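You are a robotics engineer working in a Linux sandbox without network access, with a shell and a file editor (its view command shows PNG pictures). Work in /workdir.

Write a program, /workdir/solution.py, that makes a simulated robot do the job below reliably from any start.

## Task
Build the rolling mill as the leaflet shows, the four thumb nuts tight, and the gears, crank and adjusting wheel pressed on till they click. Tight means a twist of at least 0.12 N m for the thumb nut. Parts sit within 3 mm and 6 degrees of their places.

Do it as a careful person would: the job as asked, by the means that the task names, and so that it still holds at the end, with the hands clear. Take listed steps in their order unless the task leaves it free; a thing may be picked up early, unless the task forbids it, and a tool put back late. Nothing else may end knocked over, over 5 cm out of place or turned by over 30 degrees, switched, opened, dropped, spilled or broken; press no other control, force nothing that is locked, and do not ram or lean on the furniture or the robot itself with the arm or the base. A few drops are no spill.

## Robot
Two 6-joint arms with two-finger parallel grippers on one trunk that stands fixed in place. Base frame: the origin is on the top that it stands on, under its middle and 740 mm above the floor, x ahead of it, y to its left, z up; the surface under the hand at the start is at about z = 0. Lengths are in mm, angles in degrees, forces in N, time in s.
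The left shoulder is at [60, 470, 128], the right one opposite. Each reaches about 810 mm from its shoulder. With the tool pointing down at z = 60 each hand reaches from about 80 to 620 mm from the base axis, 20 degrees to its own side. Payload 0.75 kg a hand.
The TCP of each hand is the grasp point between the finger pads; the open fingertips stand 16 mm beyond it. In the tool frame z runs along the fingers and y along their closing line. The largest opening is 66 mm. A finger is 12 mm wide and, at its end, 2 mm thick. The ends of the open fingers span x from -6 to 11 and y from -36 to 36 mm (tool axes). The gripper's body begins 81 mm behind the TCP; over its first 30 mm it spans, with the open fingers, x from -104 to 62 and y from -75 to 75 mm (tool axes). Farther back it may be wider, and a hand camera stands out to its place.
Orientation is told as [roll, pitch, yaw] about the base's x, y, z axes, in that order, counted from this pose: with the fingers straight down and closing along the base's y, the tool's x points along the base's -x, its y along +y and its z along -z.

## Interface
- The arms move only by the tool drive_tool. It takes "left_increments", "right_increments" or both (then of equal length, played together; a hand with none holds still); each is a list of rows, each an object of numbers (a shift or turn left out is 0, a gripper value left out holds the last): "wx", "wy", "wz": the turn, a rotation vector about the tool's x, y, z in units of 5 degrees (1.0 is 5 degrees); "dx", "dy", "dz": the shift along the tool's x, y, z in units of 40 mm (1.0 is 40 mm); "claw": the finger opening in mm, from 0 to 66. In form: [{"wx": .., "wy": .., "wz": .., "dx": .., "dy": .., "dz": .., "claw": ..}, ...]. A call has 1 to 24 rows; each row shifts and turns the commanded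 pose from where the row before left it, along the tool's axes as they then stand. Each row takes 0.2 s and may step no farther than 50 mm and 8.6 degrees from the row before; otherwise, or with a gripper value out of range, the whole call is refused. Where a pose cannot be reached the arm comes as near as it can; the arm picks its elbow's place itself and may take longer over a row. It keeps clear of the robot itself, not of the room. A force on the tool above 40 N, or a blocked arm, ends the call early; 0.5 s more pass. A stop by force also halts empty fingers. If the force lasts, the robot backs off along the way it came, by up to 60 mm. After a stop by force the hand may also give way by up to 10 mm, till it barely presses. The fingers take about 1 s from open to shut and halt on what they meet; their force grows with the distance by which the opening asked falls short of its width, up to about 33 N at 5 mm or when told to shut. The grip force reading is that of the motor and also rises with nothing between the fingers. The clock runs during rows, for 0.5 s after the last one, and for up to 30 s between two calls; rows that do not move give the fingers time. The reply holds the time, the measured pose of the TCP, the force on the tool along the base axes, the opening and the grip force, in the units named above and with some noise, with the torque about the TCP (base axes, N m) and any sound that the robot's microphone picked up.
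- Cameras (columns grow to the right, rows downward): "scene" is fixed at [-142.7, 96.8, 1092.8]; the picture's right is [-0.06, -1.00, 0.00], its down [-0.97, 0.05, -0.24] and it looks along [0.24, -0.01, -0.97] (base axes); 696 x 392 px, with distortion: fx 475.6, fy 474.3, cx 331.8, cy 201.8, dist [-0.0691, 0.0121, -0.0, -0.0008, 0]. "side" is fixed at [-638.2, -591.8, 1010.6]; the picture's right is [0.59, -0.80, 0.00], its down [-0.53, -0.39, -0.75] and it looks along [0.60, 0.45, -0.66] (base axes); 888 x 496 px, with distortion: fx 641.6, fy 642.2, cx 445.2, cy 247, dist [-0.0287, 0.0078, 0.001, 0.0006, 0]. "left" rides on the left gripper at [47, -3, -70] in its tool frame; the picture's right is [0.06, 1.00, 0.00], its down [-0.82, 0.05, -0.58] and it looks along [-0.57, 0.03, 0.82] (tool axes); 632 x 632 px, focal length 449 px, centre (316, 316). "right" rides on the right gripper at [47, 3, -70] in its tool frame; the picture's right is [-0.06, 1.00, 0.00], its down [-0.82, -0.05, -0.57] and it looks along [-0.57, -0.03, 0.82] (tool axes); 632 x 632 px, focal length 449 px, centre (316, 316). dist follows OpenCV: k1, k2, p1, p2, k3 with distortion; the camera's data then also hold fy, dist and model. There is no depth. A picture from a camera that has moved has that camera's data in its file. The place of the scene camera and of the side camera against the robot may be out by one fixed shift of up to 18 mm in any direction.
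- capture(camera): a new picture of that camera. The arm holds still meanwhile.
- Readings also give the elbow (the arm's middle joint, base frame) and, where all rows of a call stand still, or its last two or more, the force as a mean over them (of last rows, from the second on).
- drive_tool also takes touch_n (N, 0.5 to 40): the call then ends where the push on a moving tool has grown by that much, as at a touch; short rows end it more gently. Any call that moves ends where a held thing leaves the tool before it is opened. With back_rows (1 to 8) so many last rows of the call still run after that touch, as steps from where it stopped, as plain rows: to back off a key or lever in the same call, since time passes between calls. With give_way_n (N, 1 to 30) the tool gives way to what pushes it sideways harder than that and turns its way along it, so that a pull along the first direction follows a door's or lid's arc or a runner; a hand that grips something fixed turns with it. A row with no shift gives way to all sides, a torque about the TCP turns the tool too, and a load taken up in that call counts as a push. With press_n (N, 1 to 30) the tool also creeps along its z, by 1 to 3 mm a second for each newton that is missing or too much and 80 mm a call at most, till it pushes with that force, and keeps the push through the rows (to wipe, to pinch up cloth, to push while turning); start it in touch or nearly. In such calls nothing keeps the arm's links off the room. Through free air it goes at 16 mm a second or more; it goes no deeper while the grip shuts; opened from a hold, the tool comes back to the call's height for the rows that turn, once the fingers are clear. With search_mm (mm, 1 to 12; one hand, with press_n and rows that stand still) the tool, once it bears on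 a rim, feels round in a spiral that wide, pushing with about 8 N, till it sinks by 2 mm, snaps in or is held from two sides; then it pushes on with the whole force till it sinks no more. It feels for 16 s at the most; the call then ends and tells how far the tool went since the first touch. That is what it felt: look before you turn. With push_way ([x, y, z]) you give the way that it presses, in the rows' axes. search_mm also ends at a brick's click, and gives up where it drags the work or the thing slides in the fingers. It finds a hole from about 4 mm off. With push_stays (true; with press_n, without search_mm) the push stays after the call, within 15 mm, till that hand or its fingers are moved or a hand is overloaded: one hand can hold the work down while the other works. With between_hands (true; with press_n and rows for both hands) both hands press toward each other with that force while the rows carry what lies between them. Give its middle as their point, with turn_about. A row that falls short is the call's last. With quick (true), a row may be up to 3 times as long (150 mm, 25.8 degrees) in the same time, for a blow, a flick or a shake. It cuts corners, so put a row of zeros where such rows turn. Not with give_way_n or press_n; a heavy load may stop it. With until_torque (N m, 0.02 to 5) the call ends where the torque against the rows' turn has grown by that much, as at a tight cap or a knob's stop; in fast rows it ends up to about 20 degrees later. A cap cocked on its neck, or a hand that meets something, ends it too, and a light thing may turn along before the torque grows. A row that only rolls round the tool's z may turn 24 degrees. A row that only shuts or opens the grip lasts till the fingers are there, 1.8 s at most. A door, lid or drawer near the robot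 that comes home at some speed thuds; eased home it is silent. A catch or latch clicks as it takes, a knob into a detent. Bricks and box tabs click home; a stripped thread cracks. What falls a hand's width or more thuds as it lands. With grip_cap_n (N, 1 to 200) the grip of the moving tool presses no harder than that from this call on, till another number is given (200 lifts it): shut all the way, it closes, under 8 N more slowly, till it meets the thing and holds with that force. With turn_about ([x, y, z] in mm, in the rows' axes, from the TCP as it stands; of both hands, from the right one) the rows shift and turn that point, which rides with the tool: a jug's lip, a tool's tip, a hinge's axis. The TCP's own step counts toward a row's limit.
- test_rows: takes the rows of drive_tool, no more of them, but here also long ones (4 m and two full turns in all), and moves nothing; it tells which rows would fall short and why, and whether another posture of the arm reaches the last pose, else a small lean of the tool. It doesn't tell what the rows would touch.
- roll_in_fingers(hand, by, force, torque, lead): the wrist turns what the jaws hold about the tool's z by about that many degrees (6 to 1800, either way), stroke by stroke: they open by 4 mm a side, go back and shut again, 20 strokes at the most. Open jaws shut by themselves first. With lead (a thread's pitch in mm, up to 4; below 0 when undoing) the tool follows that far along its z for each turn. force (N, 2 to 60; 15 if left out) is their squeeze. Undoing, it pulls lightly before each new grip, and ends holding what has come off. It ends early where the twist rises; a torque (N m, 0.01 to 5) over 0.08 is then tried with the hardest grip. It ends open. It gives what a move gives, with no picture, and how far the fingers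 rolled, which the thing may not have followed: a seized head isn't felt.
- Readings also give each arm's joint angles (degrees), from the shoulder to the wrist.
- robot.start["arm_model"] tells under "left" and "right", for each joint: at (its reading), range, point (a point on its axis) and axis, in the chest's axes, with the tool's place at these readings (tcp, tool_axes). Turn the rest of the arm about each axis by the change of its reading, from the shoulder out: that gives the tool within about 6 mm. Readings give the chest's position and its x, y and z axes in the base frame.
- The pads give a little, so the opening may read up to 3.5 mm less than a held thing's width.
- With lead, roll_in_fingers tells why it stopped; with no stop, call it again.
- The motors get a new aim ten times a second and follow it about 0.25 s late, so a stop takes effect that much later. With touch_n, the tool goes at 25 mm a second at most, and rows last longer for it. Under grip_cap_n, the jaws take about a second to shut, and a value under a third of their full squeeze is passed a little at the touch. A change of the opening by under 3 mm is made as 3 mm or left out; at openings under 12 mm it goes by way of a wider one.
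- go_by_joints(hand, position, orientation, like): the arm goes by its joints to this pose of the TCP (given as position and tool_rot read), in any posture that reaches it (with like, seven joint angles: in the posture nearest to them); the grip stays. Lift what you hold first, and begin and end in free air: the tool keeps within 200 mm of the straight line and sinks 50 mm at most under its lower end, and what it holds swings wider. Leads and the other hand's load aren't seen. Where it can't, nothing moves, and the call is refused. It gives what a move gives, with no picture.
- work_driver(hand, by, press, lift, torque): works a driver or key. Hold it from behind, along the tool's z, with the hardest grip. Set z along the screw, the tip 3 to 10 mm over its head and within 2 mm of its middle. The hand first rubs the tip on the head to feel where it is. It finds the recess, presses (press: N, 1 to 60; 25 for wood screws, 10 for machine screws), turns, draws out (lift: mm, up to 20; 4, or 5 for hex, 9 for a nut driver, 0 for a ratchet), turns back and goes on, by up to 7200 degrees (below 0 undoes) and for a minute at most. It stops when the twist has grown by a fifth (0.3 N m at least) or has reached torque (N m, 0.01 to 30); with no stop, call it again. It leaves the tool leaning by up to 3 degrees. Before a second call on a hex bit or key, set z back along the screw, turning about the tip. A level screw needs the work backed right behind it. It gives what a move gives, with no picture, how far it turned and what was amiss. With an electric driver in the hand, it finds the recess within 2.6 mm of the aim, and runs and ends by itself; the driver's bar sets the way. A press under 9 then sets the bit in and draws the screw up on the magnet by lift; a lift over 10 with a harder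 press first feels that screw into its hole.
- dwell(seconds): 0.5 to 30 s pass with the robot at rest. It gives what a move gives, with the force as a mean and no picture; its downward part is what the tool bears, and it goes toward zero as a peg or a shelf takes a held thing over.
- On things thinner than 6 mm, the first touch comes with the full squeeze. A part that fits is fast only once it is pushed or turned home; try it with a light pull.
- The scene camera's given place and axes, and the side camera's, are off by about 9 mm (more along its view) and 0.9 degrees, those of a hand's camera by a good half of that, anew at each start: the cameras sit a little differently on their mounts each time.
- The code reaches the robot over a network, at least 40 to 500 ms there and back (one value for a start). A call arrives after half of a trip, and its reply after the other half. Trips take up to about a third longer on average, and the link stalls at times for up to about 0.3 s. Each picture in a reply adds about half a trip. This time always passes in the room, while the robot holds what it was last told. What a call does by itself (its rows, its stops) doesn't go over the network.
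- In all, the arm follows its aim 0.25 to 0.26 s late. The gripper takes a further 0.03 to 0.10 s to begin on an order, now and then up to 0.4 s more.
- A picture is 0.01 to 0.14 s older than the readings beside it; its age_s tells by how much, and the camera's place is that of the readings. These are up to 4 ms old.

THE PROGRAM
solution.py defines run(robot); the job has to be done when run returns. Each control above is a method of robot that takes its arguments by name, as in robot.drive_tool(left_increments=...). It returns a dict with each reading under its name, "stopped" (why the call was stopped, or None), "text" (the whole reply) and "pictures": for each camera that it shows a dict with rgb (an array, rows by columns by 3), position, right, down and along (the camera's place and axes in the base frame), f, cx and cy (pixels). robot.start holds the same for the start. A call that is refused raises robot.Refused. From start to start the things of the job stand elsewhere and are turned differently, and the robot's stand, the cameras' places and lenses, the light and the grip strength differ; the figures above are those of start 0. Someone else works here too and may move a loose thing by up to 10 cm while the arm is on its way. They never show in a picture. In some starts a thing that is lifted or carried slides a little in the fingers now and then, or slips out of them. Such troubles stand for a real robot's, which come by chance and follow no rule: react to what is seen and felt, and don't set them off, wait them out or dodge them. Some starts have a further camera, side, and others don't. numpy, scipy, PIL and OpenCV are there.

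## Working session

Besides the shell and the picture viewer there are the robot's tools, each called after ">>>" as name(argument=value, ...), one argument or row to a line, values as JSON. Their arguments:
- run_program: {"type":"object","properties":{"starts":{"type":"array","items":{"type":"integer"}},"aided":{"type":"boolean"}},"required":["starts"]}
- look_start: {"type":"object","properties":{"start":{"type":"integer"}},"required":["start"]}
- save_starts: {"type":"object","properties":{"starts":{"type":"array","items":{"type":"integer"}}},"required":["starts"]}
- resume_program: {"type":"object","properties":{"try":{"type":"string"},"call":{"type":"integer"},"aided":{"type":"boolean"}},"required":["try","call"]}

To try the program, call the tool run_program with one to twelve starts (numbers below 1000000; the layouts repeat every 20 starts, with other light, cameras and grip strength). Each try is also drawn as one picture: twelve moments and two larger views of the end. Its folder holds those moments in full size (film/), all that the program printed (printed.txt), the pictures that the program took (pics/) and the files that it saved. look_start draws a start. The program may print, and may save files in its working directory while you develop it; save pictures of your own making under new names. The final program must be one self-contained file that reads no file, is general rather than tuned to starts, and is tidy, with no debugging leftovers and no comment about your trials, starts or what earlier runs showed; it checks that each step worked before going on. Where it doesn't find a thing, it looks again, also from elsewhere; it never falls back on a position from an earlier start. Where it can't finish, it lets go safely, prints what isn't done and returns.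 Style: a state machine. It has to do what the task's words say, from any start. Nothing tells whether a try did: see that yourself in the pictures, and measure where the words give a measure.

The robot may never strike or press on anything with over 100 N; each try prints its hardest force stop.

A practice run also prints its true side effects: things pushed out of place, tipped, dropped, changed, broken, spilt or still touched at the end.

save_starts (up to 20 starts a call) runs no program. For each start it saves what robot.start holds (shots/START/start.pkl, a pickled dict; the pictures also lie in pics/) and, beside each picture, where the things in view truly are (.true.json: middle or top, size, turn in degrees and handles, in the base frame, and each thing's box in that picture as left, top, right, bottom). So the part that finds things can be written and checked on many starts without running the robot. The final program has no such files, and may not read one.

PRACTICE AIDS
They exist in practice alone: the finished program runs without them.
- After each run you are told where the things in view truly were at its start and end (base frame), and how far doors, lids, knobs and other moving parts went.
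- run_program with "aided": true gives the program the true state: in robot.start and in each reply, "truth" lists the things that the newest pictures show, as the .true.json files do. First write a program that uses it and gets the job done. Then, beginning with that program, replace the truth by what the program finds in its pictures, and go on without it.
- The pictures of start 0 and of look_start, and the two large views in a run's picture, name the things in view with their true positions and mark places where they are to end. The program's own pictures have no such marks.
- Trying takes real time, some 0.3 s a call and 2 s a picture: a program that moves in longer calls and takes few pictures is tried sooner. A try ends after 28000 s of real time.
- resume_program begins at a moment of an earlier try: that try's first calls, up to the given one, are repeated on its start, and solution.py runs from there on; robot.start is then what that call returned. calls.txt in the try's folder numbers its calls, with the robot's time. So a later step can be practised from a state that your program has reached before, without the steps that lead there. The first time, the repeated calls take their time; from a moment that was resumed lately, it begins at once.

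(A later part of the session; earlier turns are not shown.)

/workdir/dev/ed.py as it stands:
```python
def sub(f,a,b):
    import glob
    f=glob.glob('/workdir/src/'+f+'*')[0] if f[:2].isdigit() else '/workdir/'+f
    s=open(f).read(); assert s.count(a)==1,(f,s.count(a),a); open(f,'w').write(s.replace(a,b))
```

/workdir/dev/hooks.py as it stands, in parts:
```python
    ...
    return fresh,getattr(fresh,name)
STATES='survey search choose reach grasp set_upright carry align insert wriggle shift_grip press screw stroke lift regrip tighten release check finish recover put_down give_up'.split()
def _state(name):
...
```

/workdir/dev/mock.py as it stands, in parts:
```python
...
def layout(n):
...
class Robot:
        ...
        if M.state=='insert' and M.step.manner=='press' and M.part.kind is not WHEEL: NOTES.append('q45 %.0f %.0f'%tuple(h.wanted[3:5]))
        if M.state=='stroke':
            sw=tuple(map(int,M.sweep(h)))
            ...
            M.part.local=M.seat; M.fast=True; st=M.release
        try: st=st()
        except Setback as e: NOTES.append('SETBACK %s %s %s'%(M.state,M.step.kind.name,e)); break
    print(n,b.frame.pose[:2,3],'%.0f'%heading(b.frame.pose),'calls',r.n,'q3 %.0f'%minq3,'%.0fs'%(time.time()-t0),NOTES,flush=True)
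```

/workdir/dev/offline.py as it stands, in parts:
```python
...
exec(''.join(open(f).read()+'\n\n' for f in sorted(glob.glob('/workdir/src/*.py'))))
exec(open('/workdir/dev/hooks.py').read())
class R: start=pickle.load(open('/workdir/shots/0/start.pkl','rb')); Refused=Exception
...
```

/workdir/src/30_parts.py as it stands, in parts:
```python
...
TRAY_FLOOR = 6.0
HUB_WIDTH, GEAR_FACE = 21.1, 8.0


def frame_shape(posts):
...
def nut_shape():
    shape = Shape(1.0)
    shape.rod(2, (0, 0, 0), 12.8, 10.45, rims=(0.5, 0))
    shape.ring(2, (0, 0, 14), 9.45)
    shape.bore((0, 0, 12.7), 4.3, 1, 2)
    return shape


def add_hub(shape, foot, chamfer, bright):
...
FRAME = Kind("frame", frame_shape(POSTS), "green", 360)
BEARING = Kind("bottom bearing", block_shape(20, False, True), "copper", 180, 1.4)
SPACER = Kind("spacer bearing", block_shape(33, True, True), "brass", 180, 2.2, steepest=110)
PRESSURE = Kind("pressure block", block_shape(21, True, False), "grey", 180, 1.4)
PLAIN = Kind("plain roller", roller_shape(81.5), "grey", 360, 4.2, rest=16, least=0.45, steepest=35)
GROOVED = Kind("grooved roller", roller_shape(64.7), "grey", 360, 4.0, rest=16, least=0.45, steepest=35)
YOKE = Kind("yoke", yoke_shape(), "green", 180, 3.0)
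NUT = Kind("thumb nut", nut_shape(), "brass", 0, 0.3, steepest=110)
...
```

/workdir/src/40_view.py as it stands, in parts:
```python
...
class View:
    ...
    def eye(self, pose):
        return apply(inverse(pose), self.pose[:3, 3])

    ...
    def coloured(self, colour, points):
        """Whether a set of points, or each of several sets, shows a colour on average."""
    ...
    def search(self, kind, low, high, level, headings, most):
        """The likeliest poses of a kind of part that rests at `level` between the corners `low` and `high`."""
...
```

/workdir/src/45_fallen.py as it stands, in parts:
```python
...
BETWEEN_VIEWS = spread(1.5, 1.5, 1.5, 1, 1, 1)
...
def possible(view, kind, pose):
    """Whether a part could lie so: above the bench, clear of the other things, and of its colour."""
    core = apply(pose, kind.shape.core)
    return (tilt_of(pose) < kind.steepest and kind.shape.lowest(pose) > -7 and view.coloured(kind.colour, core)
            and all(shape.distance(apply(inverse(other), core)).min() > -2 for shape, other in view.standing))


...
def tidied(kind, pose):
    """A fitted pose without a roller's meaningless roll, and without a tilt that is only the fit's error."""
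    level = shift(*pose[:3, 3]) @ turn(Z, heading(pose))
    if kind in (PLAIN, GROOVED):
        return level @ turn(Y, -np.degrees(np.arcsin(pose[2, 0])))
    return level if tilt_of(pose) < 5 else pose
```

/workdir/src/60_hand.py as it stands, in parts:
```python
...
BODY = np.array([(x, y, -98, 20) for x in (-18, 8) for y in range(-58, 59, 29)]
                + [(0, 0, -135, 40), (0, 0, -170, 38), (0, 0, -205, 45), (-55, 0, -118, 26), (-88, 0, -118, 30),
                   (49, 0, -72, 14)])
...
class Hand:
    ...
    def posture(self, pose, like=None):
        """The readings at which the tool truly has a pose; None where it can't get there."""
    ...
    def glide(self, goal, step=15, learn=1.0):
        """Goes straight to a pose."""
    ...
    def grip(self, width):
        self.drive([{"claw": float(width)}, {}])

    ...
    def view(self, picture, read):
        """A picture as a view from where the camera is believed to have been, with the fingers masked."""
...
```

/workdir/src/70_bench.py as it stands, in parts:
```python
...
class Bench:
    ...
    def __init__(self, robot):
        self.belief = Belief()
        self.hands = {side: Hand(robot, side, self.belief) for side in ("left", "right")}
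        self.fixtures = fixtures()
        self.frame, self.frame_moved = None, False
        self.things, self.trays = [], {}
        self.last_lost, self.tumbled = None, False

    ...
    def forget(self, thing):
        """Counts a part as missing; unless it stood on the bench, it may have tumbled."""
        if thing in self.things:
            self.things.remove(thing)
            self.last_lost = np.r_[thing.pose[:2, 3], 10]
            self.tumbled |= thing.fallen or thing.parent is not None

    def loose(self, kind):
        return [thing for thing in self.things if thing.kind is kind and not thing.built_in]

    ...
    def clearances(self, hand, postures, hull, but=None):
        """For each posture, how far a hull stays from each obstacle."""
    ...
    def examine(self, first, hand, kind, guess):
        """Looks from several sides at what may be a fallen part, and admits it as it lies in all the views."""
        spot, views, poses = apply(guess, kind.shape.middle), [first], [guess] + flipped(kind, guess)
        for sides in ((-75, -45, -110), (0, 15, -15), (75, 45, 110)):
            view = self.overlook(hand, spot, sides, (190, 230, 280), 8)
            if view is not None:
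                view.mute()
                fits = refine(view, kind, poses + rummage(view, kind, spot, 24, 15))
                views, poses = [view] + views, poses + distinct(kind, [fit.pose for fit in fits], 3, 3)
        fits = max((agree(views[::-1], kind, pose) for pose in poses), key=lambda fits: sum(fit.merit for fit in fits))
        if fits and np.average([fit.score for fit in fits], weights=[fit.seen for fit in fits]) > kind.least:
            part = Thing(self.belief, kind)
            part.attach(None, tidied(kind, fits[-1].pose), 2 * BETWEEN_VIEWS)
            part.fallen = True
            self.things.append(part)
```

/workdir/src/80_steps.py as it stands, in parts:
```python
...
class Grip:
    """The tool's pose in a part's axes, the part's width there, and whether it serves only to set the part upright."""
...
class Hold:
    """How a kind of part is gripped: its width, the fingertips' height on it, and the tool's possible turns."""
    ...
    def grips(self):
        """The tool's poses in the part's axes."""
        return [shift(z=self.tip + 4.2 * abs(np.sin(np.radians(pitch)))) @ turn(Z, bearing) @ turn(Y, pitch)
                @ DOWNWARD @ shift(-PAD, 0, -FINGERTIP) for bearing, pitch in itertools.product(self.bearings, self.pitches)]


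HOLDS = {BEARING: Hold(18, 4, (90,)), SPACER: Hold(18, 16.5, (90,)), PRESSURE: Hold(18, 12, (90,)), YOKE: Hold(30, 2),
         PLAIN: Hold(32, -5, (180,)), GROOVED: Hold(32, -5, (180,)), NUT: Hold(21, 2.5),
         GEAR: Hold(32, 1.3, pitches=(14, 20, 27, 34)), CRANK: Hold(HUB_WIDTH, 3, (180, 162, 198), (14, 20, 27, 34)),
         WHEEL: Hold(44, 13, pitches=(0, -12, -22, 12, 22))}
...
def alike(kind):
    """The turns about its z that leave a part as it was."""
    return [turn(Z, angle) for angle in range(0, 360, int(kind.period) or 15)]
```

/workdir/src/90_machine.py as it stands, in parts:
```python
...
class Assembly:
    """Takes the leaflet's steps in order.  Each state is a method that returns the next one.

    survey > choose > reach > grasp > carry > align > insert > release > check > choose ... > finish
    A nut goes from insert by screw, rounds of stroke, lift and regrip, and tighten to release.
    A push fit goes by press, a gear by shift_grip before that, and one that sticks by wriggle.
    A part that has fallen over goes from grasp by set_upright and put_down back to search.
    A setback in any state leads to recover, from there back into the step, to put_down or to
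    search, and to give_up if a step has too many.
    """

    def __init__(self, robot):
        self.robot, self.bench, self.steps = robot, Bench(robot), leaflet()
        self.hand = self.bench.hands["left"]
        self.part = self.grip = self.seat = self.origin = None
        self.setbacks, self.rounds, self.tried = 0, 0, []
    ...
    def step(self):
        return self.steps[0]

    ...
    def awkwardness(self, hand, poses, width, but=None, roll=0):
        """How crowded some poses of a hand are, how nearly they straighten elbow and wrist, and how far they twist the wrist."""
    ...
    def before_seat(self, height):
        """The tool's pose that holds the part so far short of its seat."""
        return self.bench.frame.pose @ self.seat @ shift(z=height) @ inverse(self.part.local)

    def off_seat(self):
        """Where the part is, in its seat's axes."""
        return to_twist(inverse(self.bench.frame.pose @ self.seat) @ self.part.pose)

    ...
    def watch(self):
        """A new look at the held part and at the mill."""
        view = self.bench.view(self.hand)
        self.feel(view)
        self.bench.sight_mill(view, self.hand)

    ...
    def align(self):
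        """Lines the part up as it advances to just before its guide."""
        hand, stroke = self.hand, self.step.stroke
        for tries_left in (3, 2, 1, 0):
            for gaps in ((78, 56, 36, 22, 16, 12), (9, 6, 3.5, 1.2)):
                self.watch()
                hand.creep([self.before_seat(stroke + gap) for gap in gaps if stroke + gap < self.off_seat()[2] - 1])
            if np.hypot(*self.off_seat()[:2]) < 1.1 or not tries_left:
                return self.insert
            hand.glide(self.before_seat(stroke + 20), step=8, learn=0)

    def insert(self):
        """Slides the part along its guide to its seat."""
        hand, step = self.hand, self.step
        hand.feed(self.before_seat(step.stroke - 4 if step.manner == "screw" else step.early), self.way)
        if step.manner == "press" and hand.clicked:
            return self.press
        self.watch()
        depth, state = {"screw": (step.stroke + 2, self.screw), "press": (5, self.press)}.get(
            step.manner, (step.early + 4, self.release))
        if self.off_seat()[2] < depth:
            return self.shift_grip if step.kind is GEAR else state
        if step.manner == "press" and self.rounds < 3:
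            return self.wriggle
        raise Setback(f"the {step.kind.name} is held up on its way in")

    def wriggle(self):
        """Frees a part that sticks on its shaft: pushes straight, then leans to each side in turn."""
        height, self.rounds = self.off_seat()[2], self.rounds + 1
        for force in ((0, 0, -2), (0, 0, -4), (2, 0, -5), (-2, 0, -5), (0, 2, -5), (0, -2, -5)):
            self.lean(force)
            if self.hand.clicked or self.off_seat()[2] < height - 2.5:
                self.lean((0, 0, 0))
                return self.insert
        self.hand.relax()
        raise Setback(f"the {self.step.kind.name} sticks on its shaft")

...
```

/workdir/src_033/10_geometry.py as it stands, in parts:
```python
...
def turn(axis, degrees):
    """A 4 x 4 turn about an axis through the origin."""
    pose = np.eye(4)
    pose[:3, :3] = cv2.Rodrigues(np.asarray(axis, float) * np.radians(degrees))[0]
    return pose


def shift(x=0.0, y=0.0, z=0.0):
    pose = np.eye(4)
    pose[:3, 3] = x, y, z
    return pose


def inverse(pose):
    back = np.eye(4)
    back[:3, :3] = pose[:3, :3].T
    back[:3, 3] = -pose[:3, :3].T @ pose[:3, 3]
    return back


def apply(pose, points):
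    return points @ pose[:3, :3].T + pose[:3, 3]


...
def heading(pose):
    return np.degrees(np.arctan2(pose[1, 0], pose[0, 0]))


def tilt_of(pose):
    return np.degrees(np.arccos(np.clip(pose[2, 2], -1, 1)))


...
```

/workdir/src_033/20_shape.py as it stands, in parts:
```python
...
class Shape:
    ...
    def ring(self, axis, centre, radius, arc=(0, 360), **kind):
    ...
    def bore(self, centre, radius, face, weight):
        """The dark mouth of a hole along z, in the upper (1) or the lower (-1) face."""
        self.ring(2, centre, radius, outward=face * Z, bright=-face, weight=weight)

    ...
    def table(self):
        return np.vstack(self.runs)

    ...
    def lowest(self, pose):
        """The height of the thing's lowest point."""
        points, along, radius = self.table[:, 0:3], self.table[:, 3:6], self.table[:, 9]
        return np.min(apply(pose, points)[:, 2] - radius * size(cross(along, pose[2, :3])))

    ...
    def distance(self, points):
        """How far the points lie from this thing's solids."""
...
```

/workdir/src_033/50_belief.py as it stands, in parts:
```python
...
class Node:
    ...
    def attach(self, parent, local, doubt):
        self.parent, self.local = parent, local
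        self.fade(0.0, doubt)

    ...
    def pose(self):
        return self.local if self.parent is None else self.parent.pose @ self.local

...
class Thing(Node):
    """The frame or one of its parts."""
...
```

View /tmp/o.jpg

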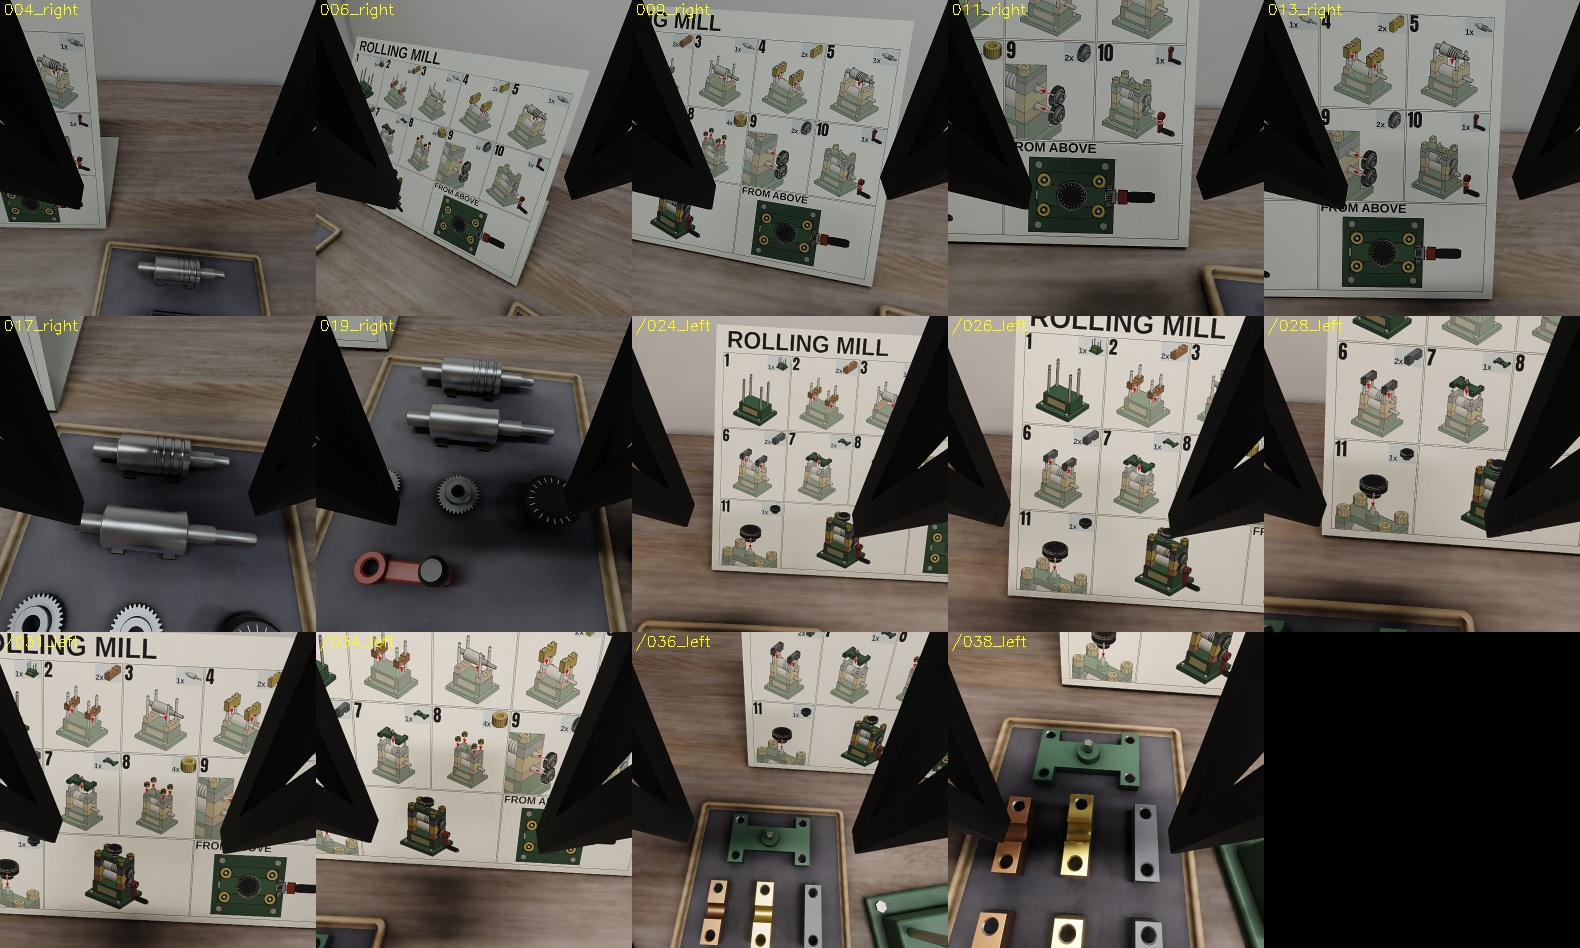

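```bash
cd /workdir; python3 - <<'E'
import cv2,numpy as np
P='/workdir/runs/003_start0/pics/'
def c(f,x,y,s):
    im=cv2.imread(P+f+'.png')[::-1,::-1][y:y+s,x:x+s]; return cv2.resize((255*(im/255.)**.8).astype(np.uint8),(600,600),interpolation=cv2.INTER_CUBIC)
cv2.imwrite('/tmp/o.jpg',np.vstack([np.hstack([c('031_left',85,80,160),c('013_right',110,10,170),c('028_left',140,50,170)]),np.hstack([c('038_left',90,170,360),c('028_left',290,50,170),c('034_left',250,150,190)])]))
E
```

```text
(no output)
```

View /tmp/o.jpg

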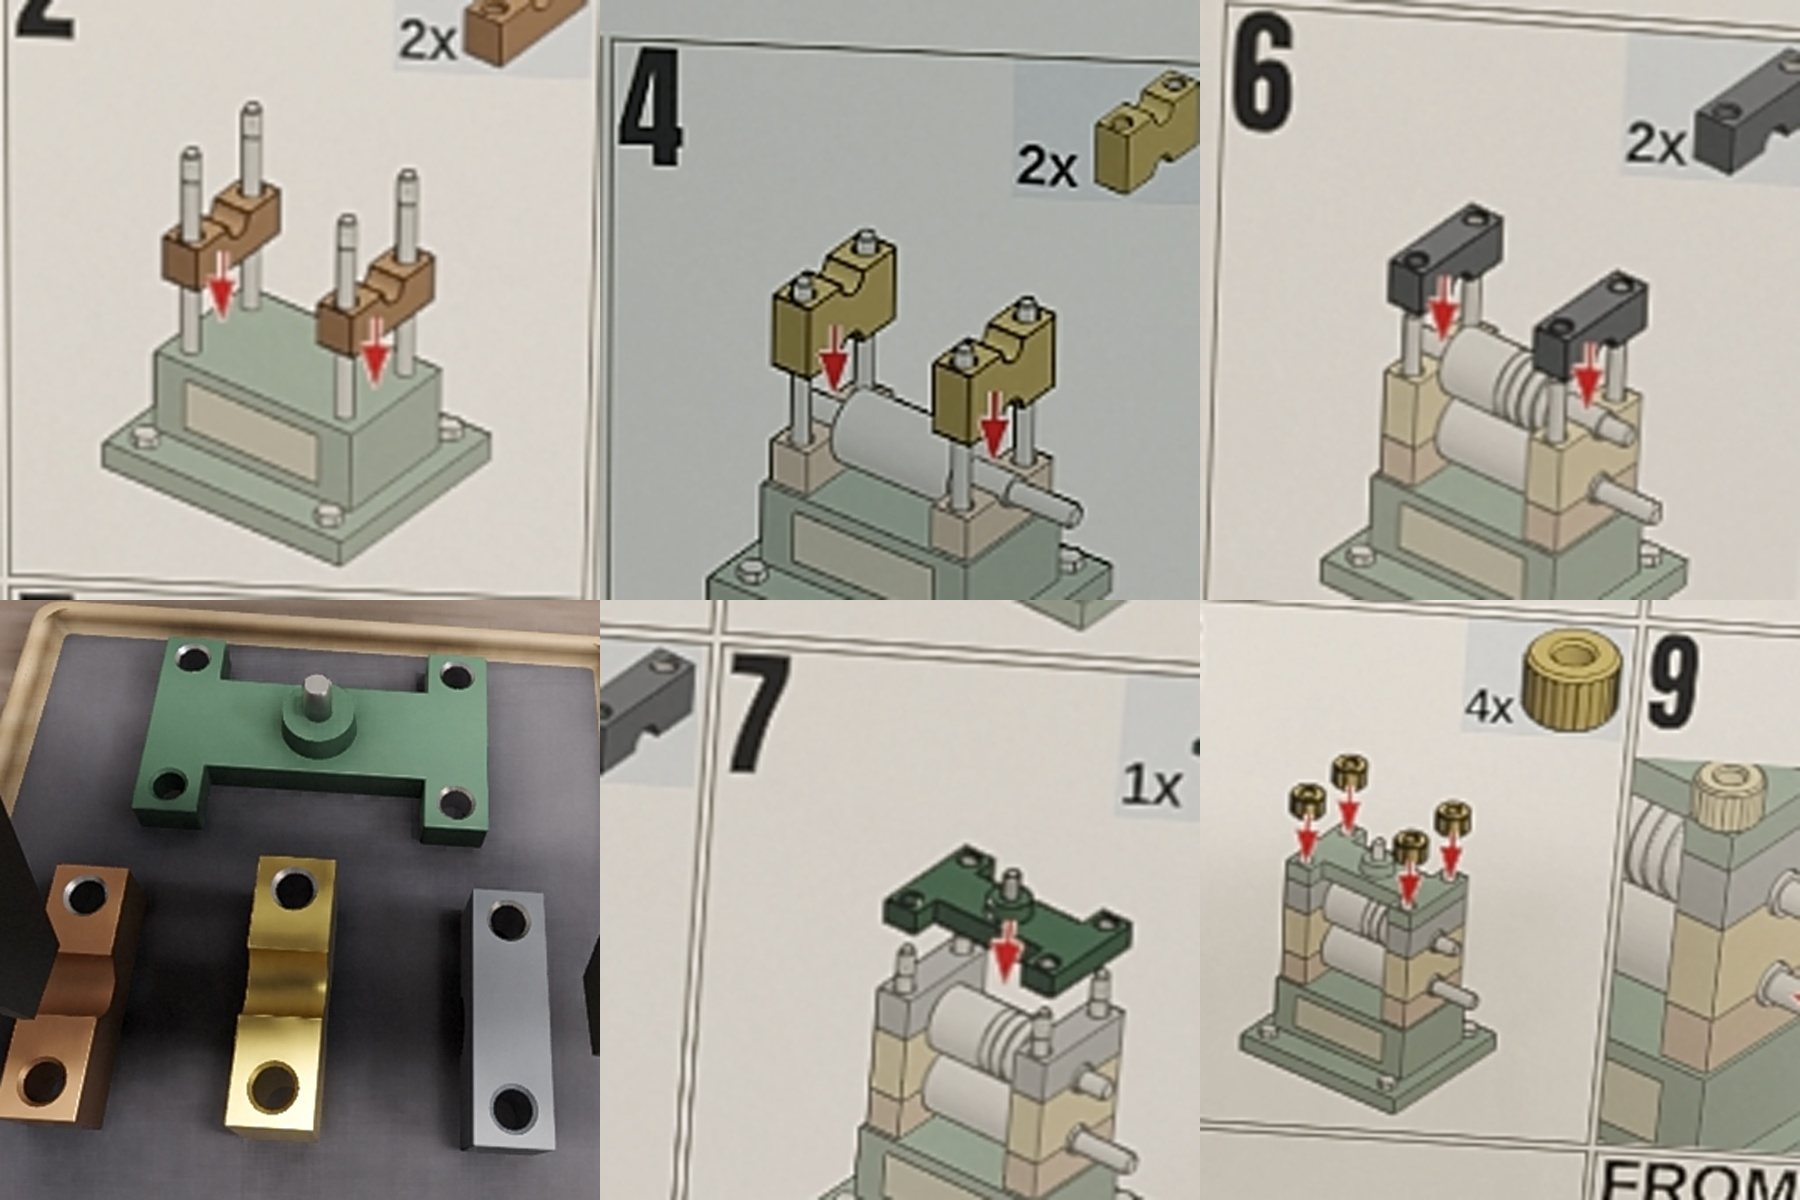

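```bash
cd /workdir; cat > /tmp/e.py <<'E'
exec(open('/workdir/dev/ed.py').read())
sub('dev/mock.py',"        if M.state=='stroke':","        if M.state=='insert' and M.part.kind.period==180: NOTES.append('y%.0f'%abs(heading(M.seat)))\n        if M.state=='stroke':")
E
python3 /tmp/e.py; (OMP_NUM_THREADS=1 python3 dev/mock.py 0 1 2 3 4 5 6 7 8 9 > /tmp/m_new0.txt 2>&1 & OMP_NUM_THREADS=1 python3 dev/mock.py 10 11 12 13 14 15 16 17 18 19 > /tmp/m_new1.txt 2>&1; wait); cat /tmp/m_new0.txt /tmp/m_new1.txt | grep -v "is built" | while read l; do echo "$l" | cut -c1-22 | tr '\n' ' '; echo "$l" | grep -oE "'y[0-9]+'" | tr '\n' ' '; echo; done
```

```text
0 [129.  60.] -80 call 'y0' 'y180' 'y0' 'y180' 'y0' 'y0' 'y0' 
1 [203.  16.] -117 cal 'y0' 'y180' 'y0' 'y180' 'y0' 'y180' 'y0' 
2 [174.  17.] -99 call 'y0' 'y0' 'y0' 'y0' 'y0' 'y0' 'y0' 
3 [154.  36.] -103 cal 'y0' 'y0' 'y0' 'y0' 'y0' 'y0' 'y0' 
4 [131.  22.] -70 call 'y180' 'y0' 'y180' 'y0' 'y180' 'y0' 'y0' 
5 [154.  26.] -107 cal 'y0' 'y180' 'y180' 'y0' 'y180' 'y0' 'y0' 
6 [169.  -2.] -61 call 'y180' 'y0' 'y180' 'y180' 'y180' 'y180' 'y0' 
7 [158.  34.] -65 call 'y180' 'y180' 'y180' 'y0' 'y180' 'y0' 'y0' 
8 [173.   8.] -94 call 'y0' 'y180' 'y0' 'y180' 'y0' 'y180' 'y0' 
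9 [188.  47.] -114 cal 'y0' 'y180' 'y0' 'y180' 'y0' 'y180' 'y0' 
10 [153.  26.] -76 cal 'y180' 'y0' 'y180' 'y180' 'y180' 'y180' 'y0' 
11 [158.  21.] -69 cal 'y180' 'y180' 'y180' 'y180' 'y180' 'y0' 'y0' 
12 [172.  46.] -116 ca 'y0' 'y180' 'y0' 'y180' 'y0' 'y180' 'y0' 
13 [202.  14.] -62 cal 'y180' 'y0' 'y180' 'y0' 'y180' 'y0' 'y0' 
14 [189.  14.] -68 cal 'y0' 'y180' 'y0' 'y180' 'y0' 'y180' 'y0' 
15 [134.  11.] -88 cal 'y0' 'y180' 'y0' 'y180' 'y0' 'y180' 'y0' 
16 [180.  -2.] -64 cal 'y180' 'y180' 'y180' 'y180' 'y180' 'y180' 'y0' 
17 [141.  29.] -95 cal 'y0' 'y0' 'y0' 'y0' 'y0' 'y0' 'y0' 
18 [202.  39.] -115 ca 'y0' 'y0' 'y0' 'y0' 'y0' 'y0' 'y0' 
19 [187.  10.] -79 cal 'y0' 'y180' 'y0' 'y180' 'y0' 'y180' 'y0' 
```

```bash
cd /workdir; cat > dev/t_yaw.py <<'E'
import sys; sys.argv=sys.argv[:1]+sys.argv[1:]
src=open('/workdir/dev/mock.py').read().split("if __name__")[0]; exec(src)
for n in map(int,sys.argv[1:]):
    r=Robot(n); M=r.m=Assembly(r); b=M.bench; NOTES=[]; M.state='park'
    for k,T in layout(n): b.things.append(Thing(b.belief,k)); b.things[-1].local=T
    b.frame=[t for t in b.things if t.kind is FRAME][0]; h=b.hands['left']; out=[]
    while M.step.manner=='lay':
        s=M.step
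        if s.side=='left':
            g0=HOLDS[s.kind].grips()[0]; w=HOLDS[s.kind].width; opts=[]
            seat=[M.awkwardness(h,[b.frame.pose@s.seat@shift(z=z)@sp@g0 for z in (s.early,s.reach+8)],w+8) for sp in alike(s.kind)]
            pick={p:[M.awkwardness(h,[p.pose@sp@g0],w+14,p) for sp in alike(s.kind)] for p in b.loose(s.kind)}
            c,p,i=min(((seat[i]+pick[p][i],p,i) for p in pick for i in(0,1)),key=lambda o:o[0])
            free=min(seat)+min(min(v) for v in pick.values())
            qa=h.posture(p.pose@alike(s.kind)[i]@g0); qb=h.posture(b.frame.pose@s.seat@alike(s.kind)[i]@g0)
            ga=b.clearances(h,[qa],BODY)[0,2:].min(); gb=b.clearances(h,[qb,h.posture(b.frame.pose@s.seat@shift(z=s.reach+8)@alike(s.kind)[i]@g0)],BODY)[:,2:].min()
            out.append('%+4.0f r%4.0f>%4.0f g%2.0f/%2.0f'%(c-free,qa[5],qb[5],ga,gb))
        else: p=b.loose(s.kind)[0]
        p.attach(b.frame,s.seat,np.eye(6)); p.built_in=True; M.steps.pop(0)
    print('%2d'%n,' |'.join(out),flush=True)
E
OMP_NUM_THREADS=1 python3 dev/t_yaw.py $(seq 0 19)
```

```text
 0   +0 r  61>  90 g60/ 4 |  +0 r  86>  90 g35/ 4 |  +0 r  67>  90 g59/23 |  +0 r  87>  90 g61/23 |  +0 r  88>  90 g17/49 |  +0 r-108> -89 g10/36 |  +0 r -37>   0 g54/41
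 1   +0 r  73>  48 g55/ 4 |  +2 r  99>  42 g46/ 5 |  +0 r  76>  48 g59/23 |  +2 r  97>  42 g61/23 |  +0 r  79>  48 g54/49 |  +1 r  95>  42 g68/49 |  +0 r -30> -44 g58/59
 2   +0 r  61>  68 g60/ 4 |  +0 r  83>  64 g59/ 4 |  +0 r  66>  68 g59/23 |  +0 r  85>  64 g61/23 |  +0 r  70>  68 g35/49 |  +0 r  86>  64 g43/49 |  +0 r -37> -23 g30/59
 3   +0 r  55>  66 g60/ 4 |  +0 r  79>  62 g37/ 5 |  +0 r  62>  66 g59/23 |  +0 r  81>  62 g61/23 |  +0 r  67>  66 g22/49 |  +0 r  83>  62 g59/49 |  +0 r -41> -25 g38/57
 4   +2 r  59> 100 g60/ 5 |  +0 r  82> 102 g53/ 5 |  +2 r  65> 100 g59/23 |  +0 r  84> 102 g61/23 |  +2 r  69> 100 g43/49 |  +0 r  85> 102 g32/46 |  +0 r -38>  11 g30/36
 5   +0 r  78>  63 g57/ 4 |  +3 r 103>  58 g56/ 5 |  +0 r  80>  63 g59/23 |  +2 r 100>  58 g61/23 |  +0 r  82>  63 g45/49 |  +2 r  98>  58 g32/49 |  +0 r -26> -29 g49/55
 6   +3 r  51> 104 g60/ 5 |  +0 r  73> 107 g40/ 4 |  +3 r  58> 104 g59/23 |  +3 r-102> -72 g61/19 |  +3 r  63> 104 g52/49 |  +2 r-100> -72 g68/25 |  +0 r -44>  16 g42/59
 7   +2 r -85> -78 g51/ 4 |  +0 r  68> 103 g61/ 4 |  +1 r -86> -78 g59/23 |  +3 r  73> 103 g61/23 |  +1 r -87> -78 g33/49 |  +3 r  76> 103 g39/49 |  +0 r -32>  12 g34/59
 8   +0 r  68>  73 g60/ 4 |  +1 r  92>  70 g59/ 4 |  +0 r  72>  73 g59/23 |  +0 r  91>  70 g61/23 |  +0 r  75>  73 g56/49 |  +0 r  91>  70 g49/49 |  +0 r -32> -18 g30/59
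 9   +0 r  63>  52 g60/ 4 |  +0 r  89>  45 g37/ 4 |  +0 r  69>  52 g59/23 |  +0 r  89>  45 g61/23 |  +0 r  73>  52 g22/49 |  +0 r  90>  45 g68/49 |  +0 r -36> -41 g36/59
10   +0 r  62>  92 g60/ 5 |  +0 r  87>  92 g42/ 4 |  +0 r  68>  92 g59/23 |  +0 r -91> -87 g61/16 |  +0 r  72>  92 g34/49 |  +0 r -91> -87 g60/22 |  +0 r -36>   2 g55/57
11   +2 r  75>  98 g60/ 5 |  +2 r 100>  99 g57/ 4 |  +0 r -81> -82 g59/23 |  +0 r  78>  99 g61/23 |  +0 r -83> -82 g40/49 |  +2 r  80>  99 g47/49 |  +0 r -28>   9 g42/59
12   +0 r  65>  52 g56/ 4 |  +1 r  92>  45 g36/ 4 |  +0 r  71>  52 g59/23 |  +0 r  91>  45 g61/23 |  +0 r  74>  52 g27/49 |  +0 r  91>  45 g58/49 |  +0 r -35> -41 g49/59
13   +2 r  67> 100 g60/ 4 |  +0 r -88> -78 g57/ 4 |  +2 r -88> -80 g59/23 |  +3 r  71> 101 g61/23 |  +1 r -89> -80 g67/49 |  +3 r  74> 101 g42/49 |  +0 r -33>  11 g40/59
14   +0 r -75> -84 g53/ 4 |  +2 r  77>  96 g52/ 5 |  +0 r -78> -84 g59/23 |  +2 r  80>  96 g61/23 |  +0 r -81> -84 g67/49 |  +2 r  82>  96 g60/49 |  +0 r -27>   6 g50/59
15   +0 r  67>  83 g58/ 5 |  +1 r  93>  82 g39/ 5 |  +0 r  71>  83 g59/23 |  +1 r  92>  82 g61/23 |  +0 r  75>  83 g56/49 |  +1 r  92>  82 g61/49 |  +0 r -34>  -7 g59/38
16   +2 r  61> 101 g60/ 5 |  +1 r -94> -77 g53/ 5 |  +2 r  67> 101 g59/23 |  +1 r -93> -77 g61/23 |  +2 r -93> -79 g66/49 |  +3 r  70> 102 g48/49 |  +0 r -37>  12 g49/59
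17   +0 r  50>  76 g60/ 4 |  +0 r  72>  73 g36/ 5 |  +0 r  58>  76 g59/23 |  +0 r  76>  73 g61/23 |  +0 r  63>  76 g42/49 |  +0 r  79>  73 g46/49 |  +0 r -44> -15 g30/43
18   +0 r  59>  50 g60/ 4 |  +0 r  85>  43 g29/ 5 |  +0 r  66>  50 g59/23 |  +0 r  86>  43 g61/23 |  +0 r  70>  50 g42/49 |  +0 r  87>  43 g68/49 |  +0 r -39> -43 g30/59
19   +0 r  76>  86 g47/ 4 |  +1 r -76> -94 g48/ 5 |  +0 r  79>  86 g59/23 |  +1 r -79> -94 g61/23 |  +0 r  81>  86 g66/49 |  +1 r -81> -94 g68/48 |  +0 r -28>  -4 g55/59
```

```bash
cd /workdir; cat > /tmp/e.py <<'E'
exec(open('/workdir/dev/ed.py').read())
sub('80','''    """The turns about its z that leave a part as it was."""
    return [turn(Z, angle) for angle in range(0, 360, int(kind.period) or 15)]''','''    """The turns about its z that are all one to a round part; any other part is built in as it was packed."""
    return [turn(Z, angle) for angle in range(0, 360, 360 if kind.period >= 180 else int(kind.period) or 15)]''')
sub('80','''HOLDS = {BEARING: Hold(18, 4, (90,)), SPACER: Hold(18, 16.5, (90,)), PRESSURE: Hold(18, 12, (90,)), YOKE: Hold(30, 2),
         PLAIN: Hold(32, -5, (180,)), GROOVED: Hold(32, -5, (180,)), NUT: Hold(21, 2.5),''','''HOLDS = {BEARING: Hold(18, 4, (90, -90)), SPACER: Hold(18, 16.5, (90, -90)), PRESSURE: Hold(18, 12, (90, -90)),
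         YOKE: Hold(30, 2, (0, 180)), PLAIN: Hold(32, -5, (180,)), GROOVED: Hold(32, -5, (180,)), NUT: Hold(21, 2.5),''')
sub('30','''    shape.bore((0, 0, 12.7), 4.3, 1, 2)
''','''    shape.bore((0, 0, 12.7), 4.3, 1, 2)
    shape.ring(2, (0, 0, 0), 9.45, outward=-Z)
    shape.bore((0, 0, 1.3), 4.3, -1, 2)
''')
sub('45','''    """Whether a part could lie so: above the bench, clear of the other things, and of its colour."""
    core = apply(pose, kind.shape.core)
    return (tilt_of(pose) < kind.steepest and kind.shape.lowest(pose) > -7 and view.coloured(kind.colour, core)
            and all(shape.distance(apply(inverse(other), core)).min() > -2 for shape, other in view.standing))
''','''    """Whether a part could lie so: of its colour, not sunk into anything, and on the bench or on another thing."""
    def gap(points):
        return min(shape.distance(apply(inverse(other) @ pose, points)).min() for shape, other in view.standing)

    core, height = kind.shape.core, kind.shape.lowest(pose)
    return (tilt_of(pose) < kind.steepest and height > -7 and view.coloured(kind.colour, apply(pose, core))
            and gap(core) > -2 and (height < TRAY_FLOOR + 10 or gap(kind.shape.table[::4, :3]) < 6))
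''')
sub('70','self.last_lost, self.tumbled = None, False','self.last_lost, self.tumbled, self.nut_axis = None, False, Z')
sub('70','''            self.tumbled |= thing.fallen or thing.parent is not None
''','''            self.tumbled |= thing.fallen or thing.parent is not None
            self.nut_axis = thing.pose[:3, 2] if thing.kind is NUT else self.nut_axis
''')
sub('70','''        """Looks from several sides at what may be a fallen part, and admits it as it lies in all the views."""
''','''        """Looks from several sides at what may be a fallen part, and admits it as it lies in all the views.

        A nut's two ends look alike, so it is taken to point as it last did.
        """
''')
sub('70','''            part = Thing(self.belief, kind)
            part.attach(None, tidied(kind, fits[-1].pose), 2 * BETWEEN_VIEWS)
''','''            part, pose = Thing(self.belief, kind), tidied(kind, fits[-1].pose)
            part.attach(None, pose @ NUT_OVER if kind is NUT and pose[:3, 2] @ self.nut_axis < 0 else pose, 2 * BETWEEN_VIEWS)
''')
sub('30','HUB_WIDTH, GEAR_FACE = 21.1, 8.0\n','HUB_WIDTH, GEAR_FACE = 21.1, 8.0\nNUT_OVER = shift(z=14) @ turn(Y, 180)\n')
sub('90','''step.stroke - 4 if step.manner == "screw"''','''step.stroke - 6 if step.manner == "screw"''')
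sub('90','''        self.watch()
        depth, state =''','''        self.watch()
        if step.manner == "screw" and self.off_seat()[2] < step.stroke - 3.5:
            return self.turn_over
        depth, state =''')
sub('90','''    def wriggle(self):''','''    def turn_over(self):
        """Draws off a nut that passes over its thread, as it does when it is upside down."""
        self.hand.glide(self.before_seat(self.step.reach + 12), step=6, learn=0)
        self.part.attach(self.hand.tool, self.part.local @ NUT_OVER, self.held_doubt)
        self.grip, self.seat, self.part.fallen = Grip(inverse(self.part.local), self.grip.width, True), None, True
        return self.set_upright

    def wriggle(self):''')
sub('90','''    A part that has fallen over goes from grasp by set_upright and put_down back to search.
''','''    A part that has fallen over goes from grasp, and a nut that is upside down from insert and
    turn_over, by set_upright and put_down back to search.
''')
sub('dev/hooks.py','insert wriggle','insert turn_over wriggle')
sub('dev/mock.py',"        try: st=st()\n","        if M.state=='insert' and M.step.manner=='screw': h.glide(M.before_seat(7)); st=M.screw\n        try: st=st()\n")
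E
python3 /tmp/e.py; cat dev/t_pairs.py; cat dev/t_plan.py
```

```text
"""general search on the first view of each drop, judged with the second view too"""
exec(open('/workdir/dev/landings.py').read().rsplit("if __name__",1)[0])
def targets(c,b):
    known=[t.pose[:3,3]+t.pose[:3,:3]@t.kind.shape.middle for t in b.things if t.kind.name==c['kind']]
    return [t for t in c['truth'] if t['name']==c['kind'] and all(np.linalg.norm(np.array(t['centre'])-k)>(8 if 'roller' not in c['kind'] else 25) for k in known)]
def centre(kind,pose):
    return apply(pose,{YOKE:16*Z,PLAIN:14.7*X,GROOVED:6.3*X,NUT:7*Z,GEAR:7*Z,BEARING:10*Z,PRESSURE:10.5*Z,SPACER:16.5*Z}.get(kind,0*Z))
def trays(run):
    b=state(sorted(glob.glob(run+'/s*_search.bin'))[0]).bench; b0=state(sorted(glob.glob(run+'/s*_choose.bin'))[0]).bench
    return {s:raised(b0.loose(k)[0].pose,-6) for k,s in TRAY_RIMS.items()}
def load(c):
    m=state(c['state']); b=m.bench; b.trays=trays(c['run']); h=m.hand; v=b.view(h,(pic(c['pic']),h.joints.read)); b.stage(v,h); return m,b,h,v
if __name__=='__main__':
    cs=cases(); pairs=[(a,b) for a,b in zip(cs,cs[1:]) if a['run']==b['run'] and a['kind']==b['kind'] and b['call']-a['call']<6]
    for c,c2 in pairs[int(sys.argv[1])::int(sys.argv[2])]:
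        m,b,h,v=load(c); v2=load(c2)[3]; kind=m.part.kind; t0=time.time(); v.mute(); v2.mute(); ts=targets(c,b)
        def err(p): return min([(np.linalg.norm(centre(kind,p)-t['centre']),t['tilt']) for t in ts] or [(99,0)])
        fits=refine(v,kind,rummage(v,kind,b.last_lost,150,60)); s='%s %3d %-15s %.0fs'%(c['run'][-2:],c['call'],c['kind'],time.time()-t0)
        for guess in distinct(kind,[f.pose for f in fits if f.score>kind.least-.05],3,1):
            f=[f for f in fits if f.pose is guess][0]; poses=[guess]+flipped(kind,guess)
            poses+=distinct(kind,[f.pose for f in refine(v2,kind,poses+rummage(v2,kind,apply(guess,kind.shape.middle),24,15))],3,3)
            fs=max((agree([v,v2],kind,p) for p in poses),key=lambda fs:sum(f.merit for f in fs))
            s+=' | %.2f m%.0f e%.0f'%(f.score,f.merit,err(guess)[0])
            if fs:
                p=fs[-1].pose; sc=np.average([f.score for f in fs],weights=[f.seen for f in fs])
                s+=' > %.2f m%.0f e%.0f tilt %.0f/%.0f'%(sc,sum(f.merit for f in fs),err(p)[0],np.degrees(np.arccos(p[2,0 if kind in(PLAIN,GROOVED) else 2])),err(p)[1])
        print(s,'%.0fs'%(time.time()-t0),flush=True)
exec(open('/workdir/dev/t_pairs.py').read().rsplit("if __name__",1)[0])
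log=print
cs=cases(); pairs=[(a,b) for a,b in zip(cs,cs[1:]) if a['run']==b['run'] and a['kind']==b['kind'] and b['call']-a['call']<6]
for c,c2 in pairs:
    if '%s_%d'%(c['run'][-2:],c['call']) not in sys.argv: continue
    m,b,h,v=load(c); kind=m.part.kind; v.mute(); DBG['truth']=c['truth']
    fit=refine(v,kind,rummage(v,kind,b.last_lost,150,60))[0]
    p=Thing(b.belief,kind); p.attach(None,tidied(kind,fit.pose),BETWEEN_VIEWS); p.fallen=True; b.things.append(p)
    m.steps=[s for s in leaflet() if s.kind is kind and s.side==h.side][:1]; m.tried=[]
    for n in range(3):
        print(versus(kind,p.pose)); t0=time.time(); m.part,m.grip=m.best_pick(h); print('  %.1fs'%(time.time()-t0))
        if not m.grip.righting or m.part is not p: break
        h.held=p; p.attach(h.tool,inverse(m.grip.pose),BETWEEN_VIEWS); m.set_upright(); T=m.origin@m.grip.pose
        print('  place',m.origin[:3,3],'lean %.0f'%(180-tilt_of(T)),'q',h.posture(T),'awk %.0f'%m.awkwardness(h,[raised(T,6),raised(T,42)],m.grip.width))
        h.held=None; o=m.origin; up=o[2,:3]; ax=np.argmax(np.abs(up)); tgt=np.sign(up[ax])*np.eye(3)[ax]
        if kind.period<180 and ax!=2: tgt=unit(up*[1,1,0])
        R_=np.eye(4); R_[:3,:3]=Rotation.align_vectors([up],[tgt])[0].as_matrix()
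        p.attach(None,shift(*o[:2,3])@kind.shape.grounded(o@R_),BETWEEN_VIEWS)
```

```bash
cd /workdir; ls; ls src dev; wc -l src/*; cat dev/build.py
```

```text
dev
pics
runs
shots
solution.py
src
src_030
src_031
src_033
start0
dev:
armplot.py
base.py
build.py
dplot.py
ed.py
feeds.py
geo0.py
geo1.py
hooks.py
kin.py
landings.py
lib0.py
lib1.py
mock.py
mont.py
offline.py
raw.py
replay.py
sagfit.py
sfm.py
show.py
slides.py
t_groove.py
t_pairs.py
t_plan.py
t_stray.py
t_yaw.py
tight.py
votes.py
x_cfg.py
x_collect.py
x_drop.py
x_drop2.py
x_fric.py
x_nut.py
x_play.py
x_run.py
x_screw.py
x_skip.py
x_survey.py
zoom.py

src:
00_head.py
10_geometry.py
20_shape.py
30_parts.py
40_view.py
45_fallen.py
50_belief.py
55_joints.py
60_hand.py
70_bench.py
80_steps.py
90_machine.py
    18 src/00_head.py
    90 src/10_geometry.py
   149 src/20_shape.py
   186 src/30_parts.py
   235 src/40_view.py
   100 src/45_fallen.py
    86 src/50_belief.py
    74 src/55_joints.py
   276 src/60_hand.py
   323 src/70_bench.py
   127 src/80_steps.py
   503 src/90_machine.py
  2167 total
"""build.py [dev files...] [runs/X/sNNNN_state.bin]: src/* (+ dev hooks) -> solution.py"""
import glob,sys,base64,os
s=''.join(open(f).read().rstrip()+'\n\n\n' for f in sorted(glob.glob('/workdir/src/*.py')))
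for f in sys.argv[1:]:
    if f.endswith('.bin'): s+='STATE=%r\nSTATE_CALL=%d\n'%(base64.b64encode(open(f,'rb').read()),int(os.path.basename(f)[1:5]))
    else: s+=open('/workdir/dev/'+f).read()+'\n\n'
open('/workdir/solution.py','w').write(s.rstrip()+'\n')
print(len(s.splitlines()),'lines')
```

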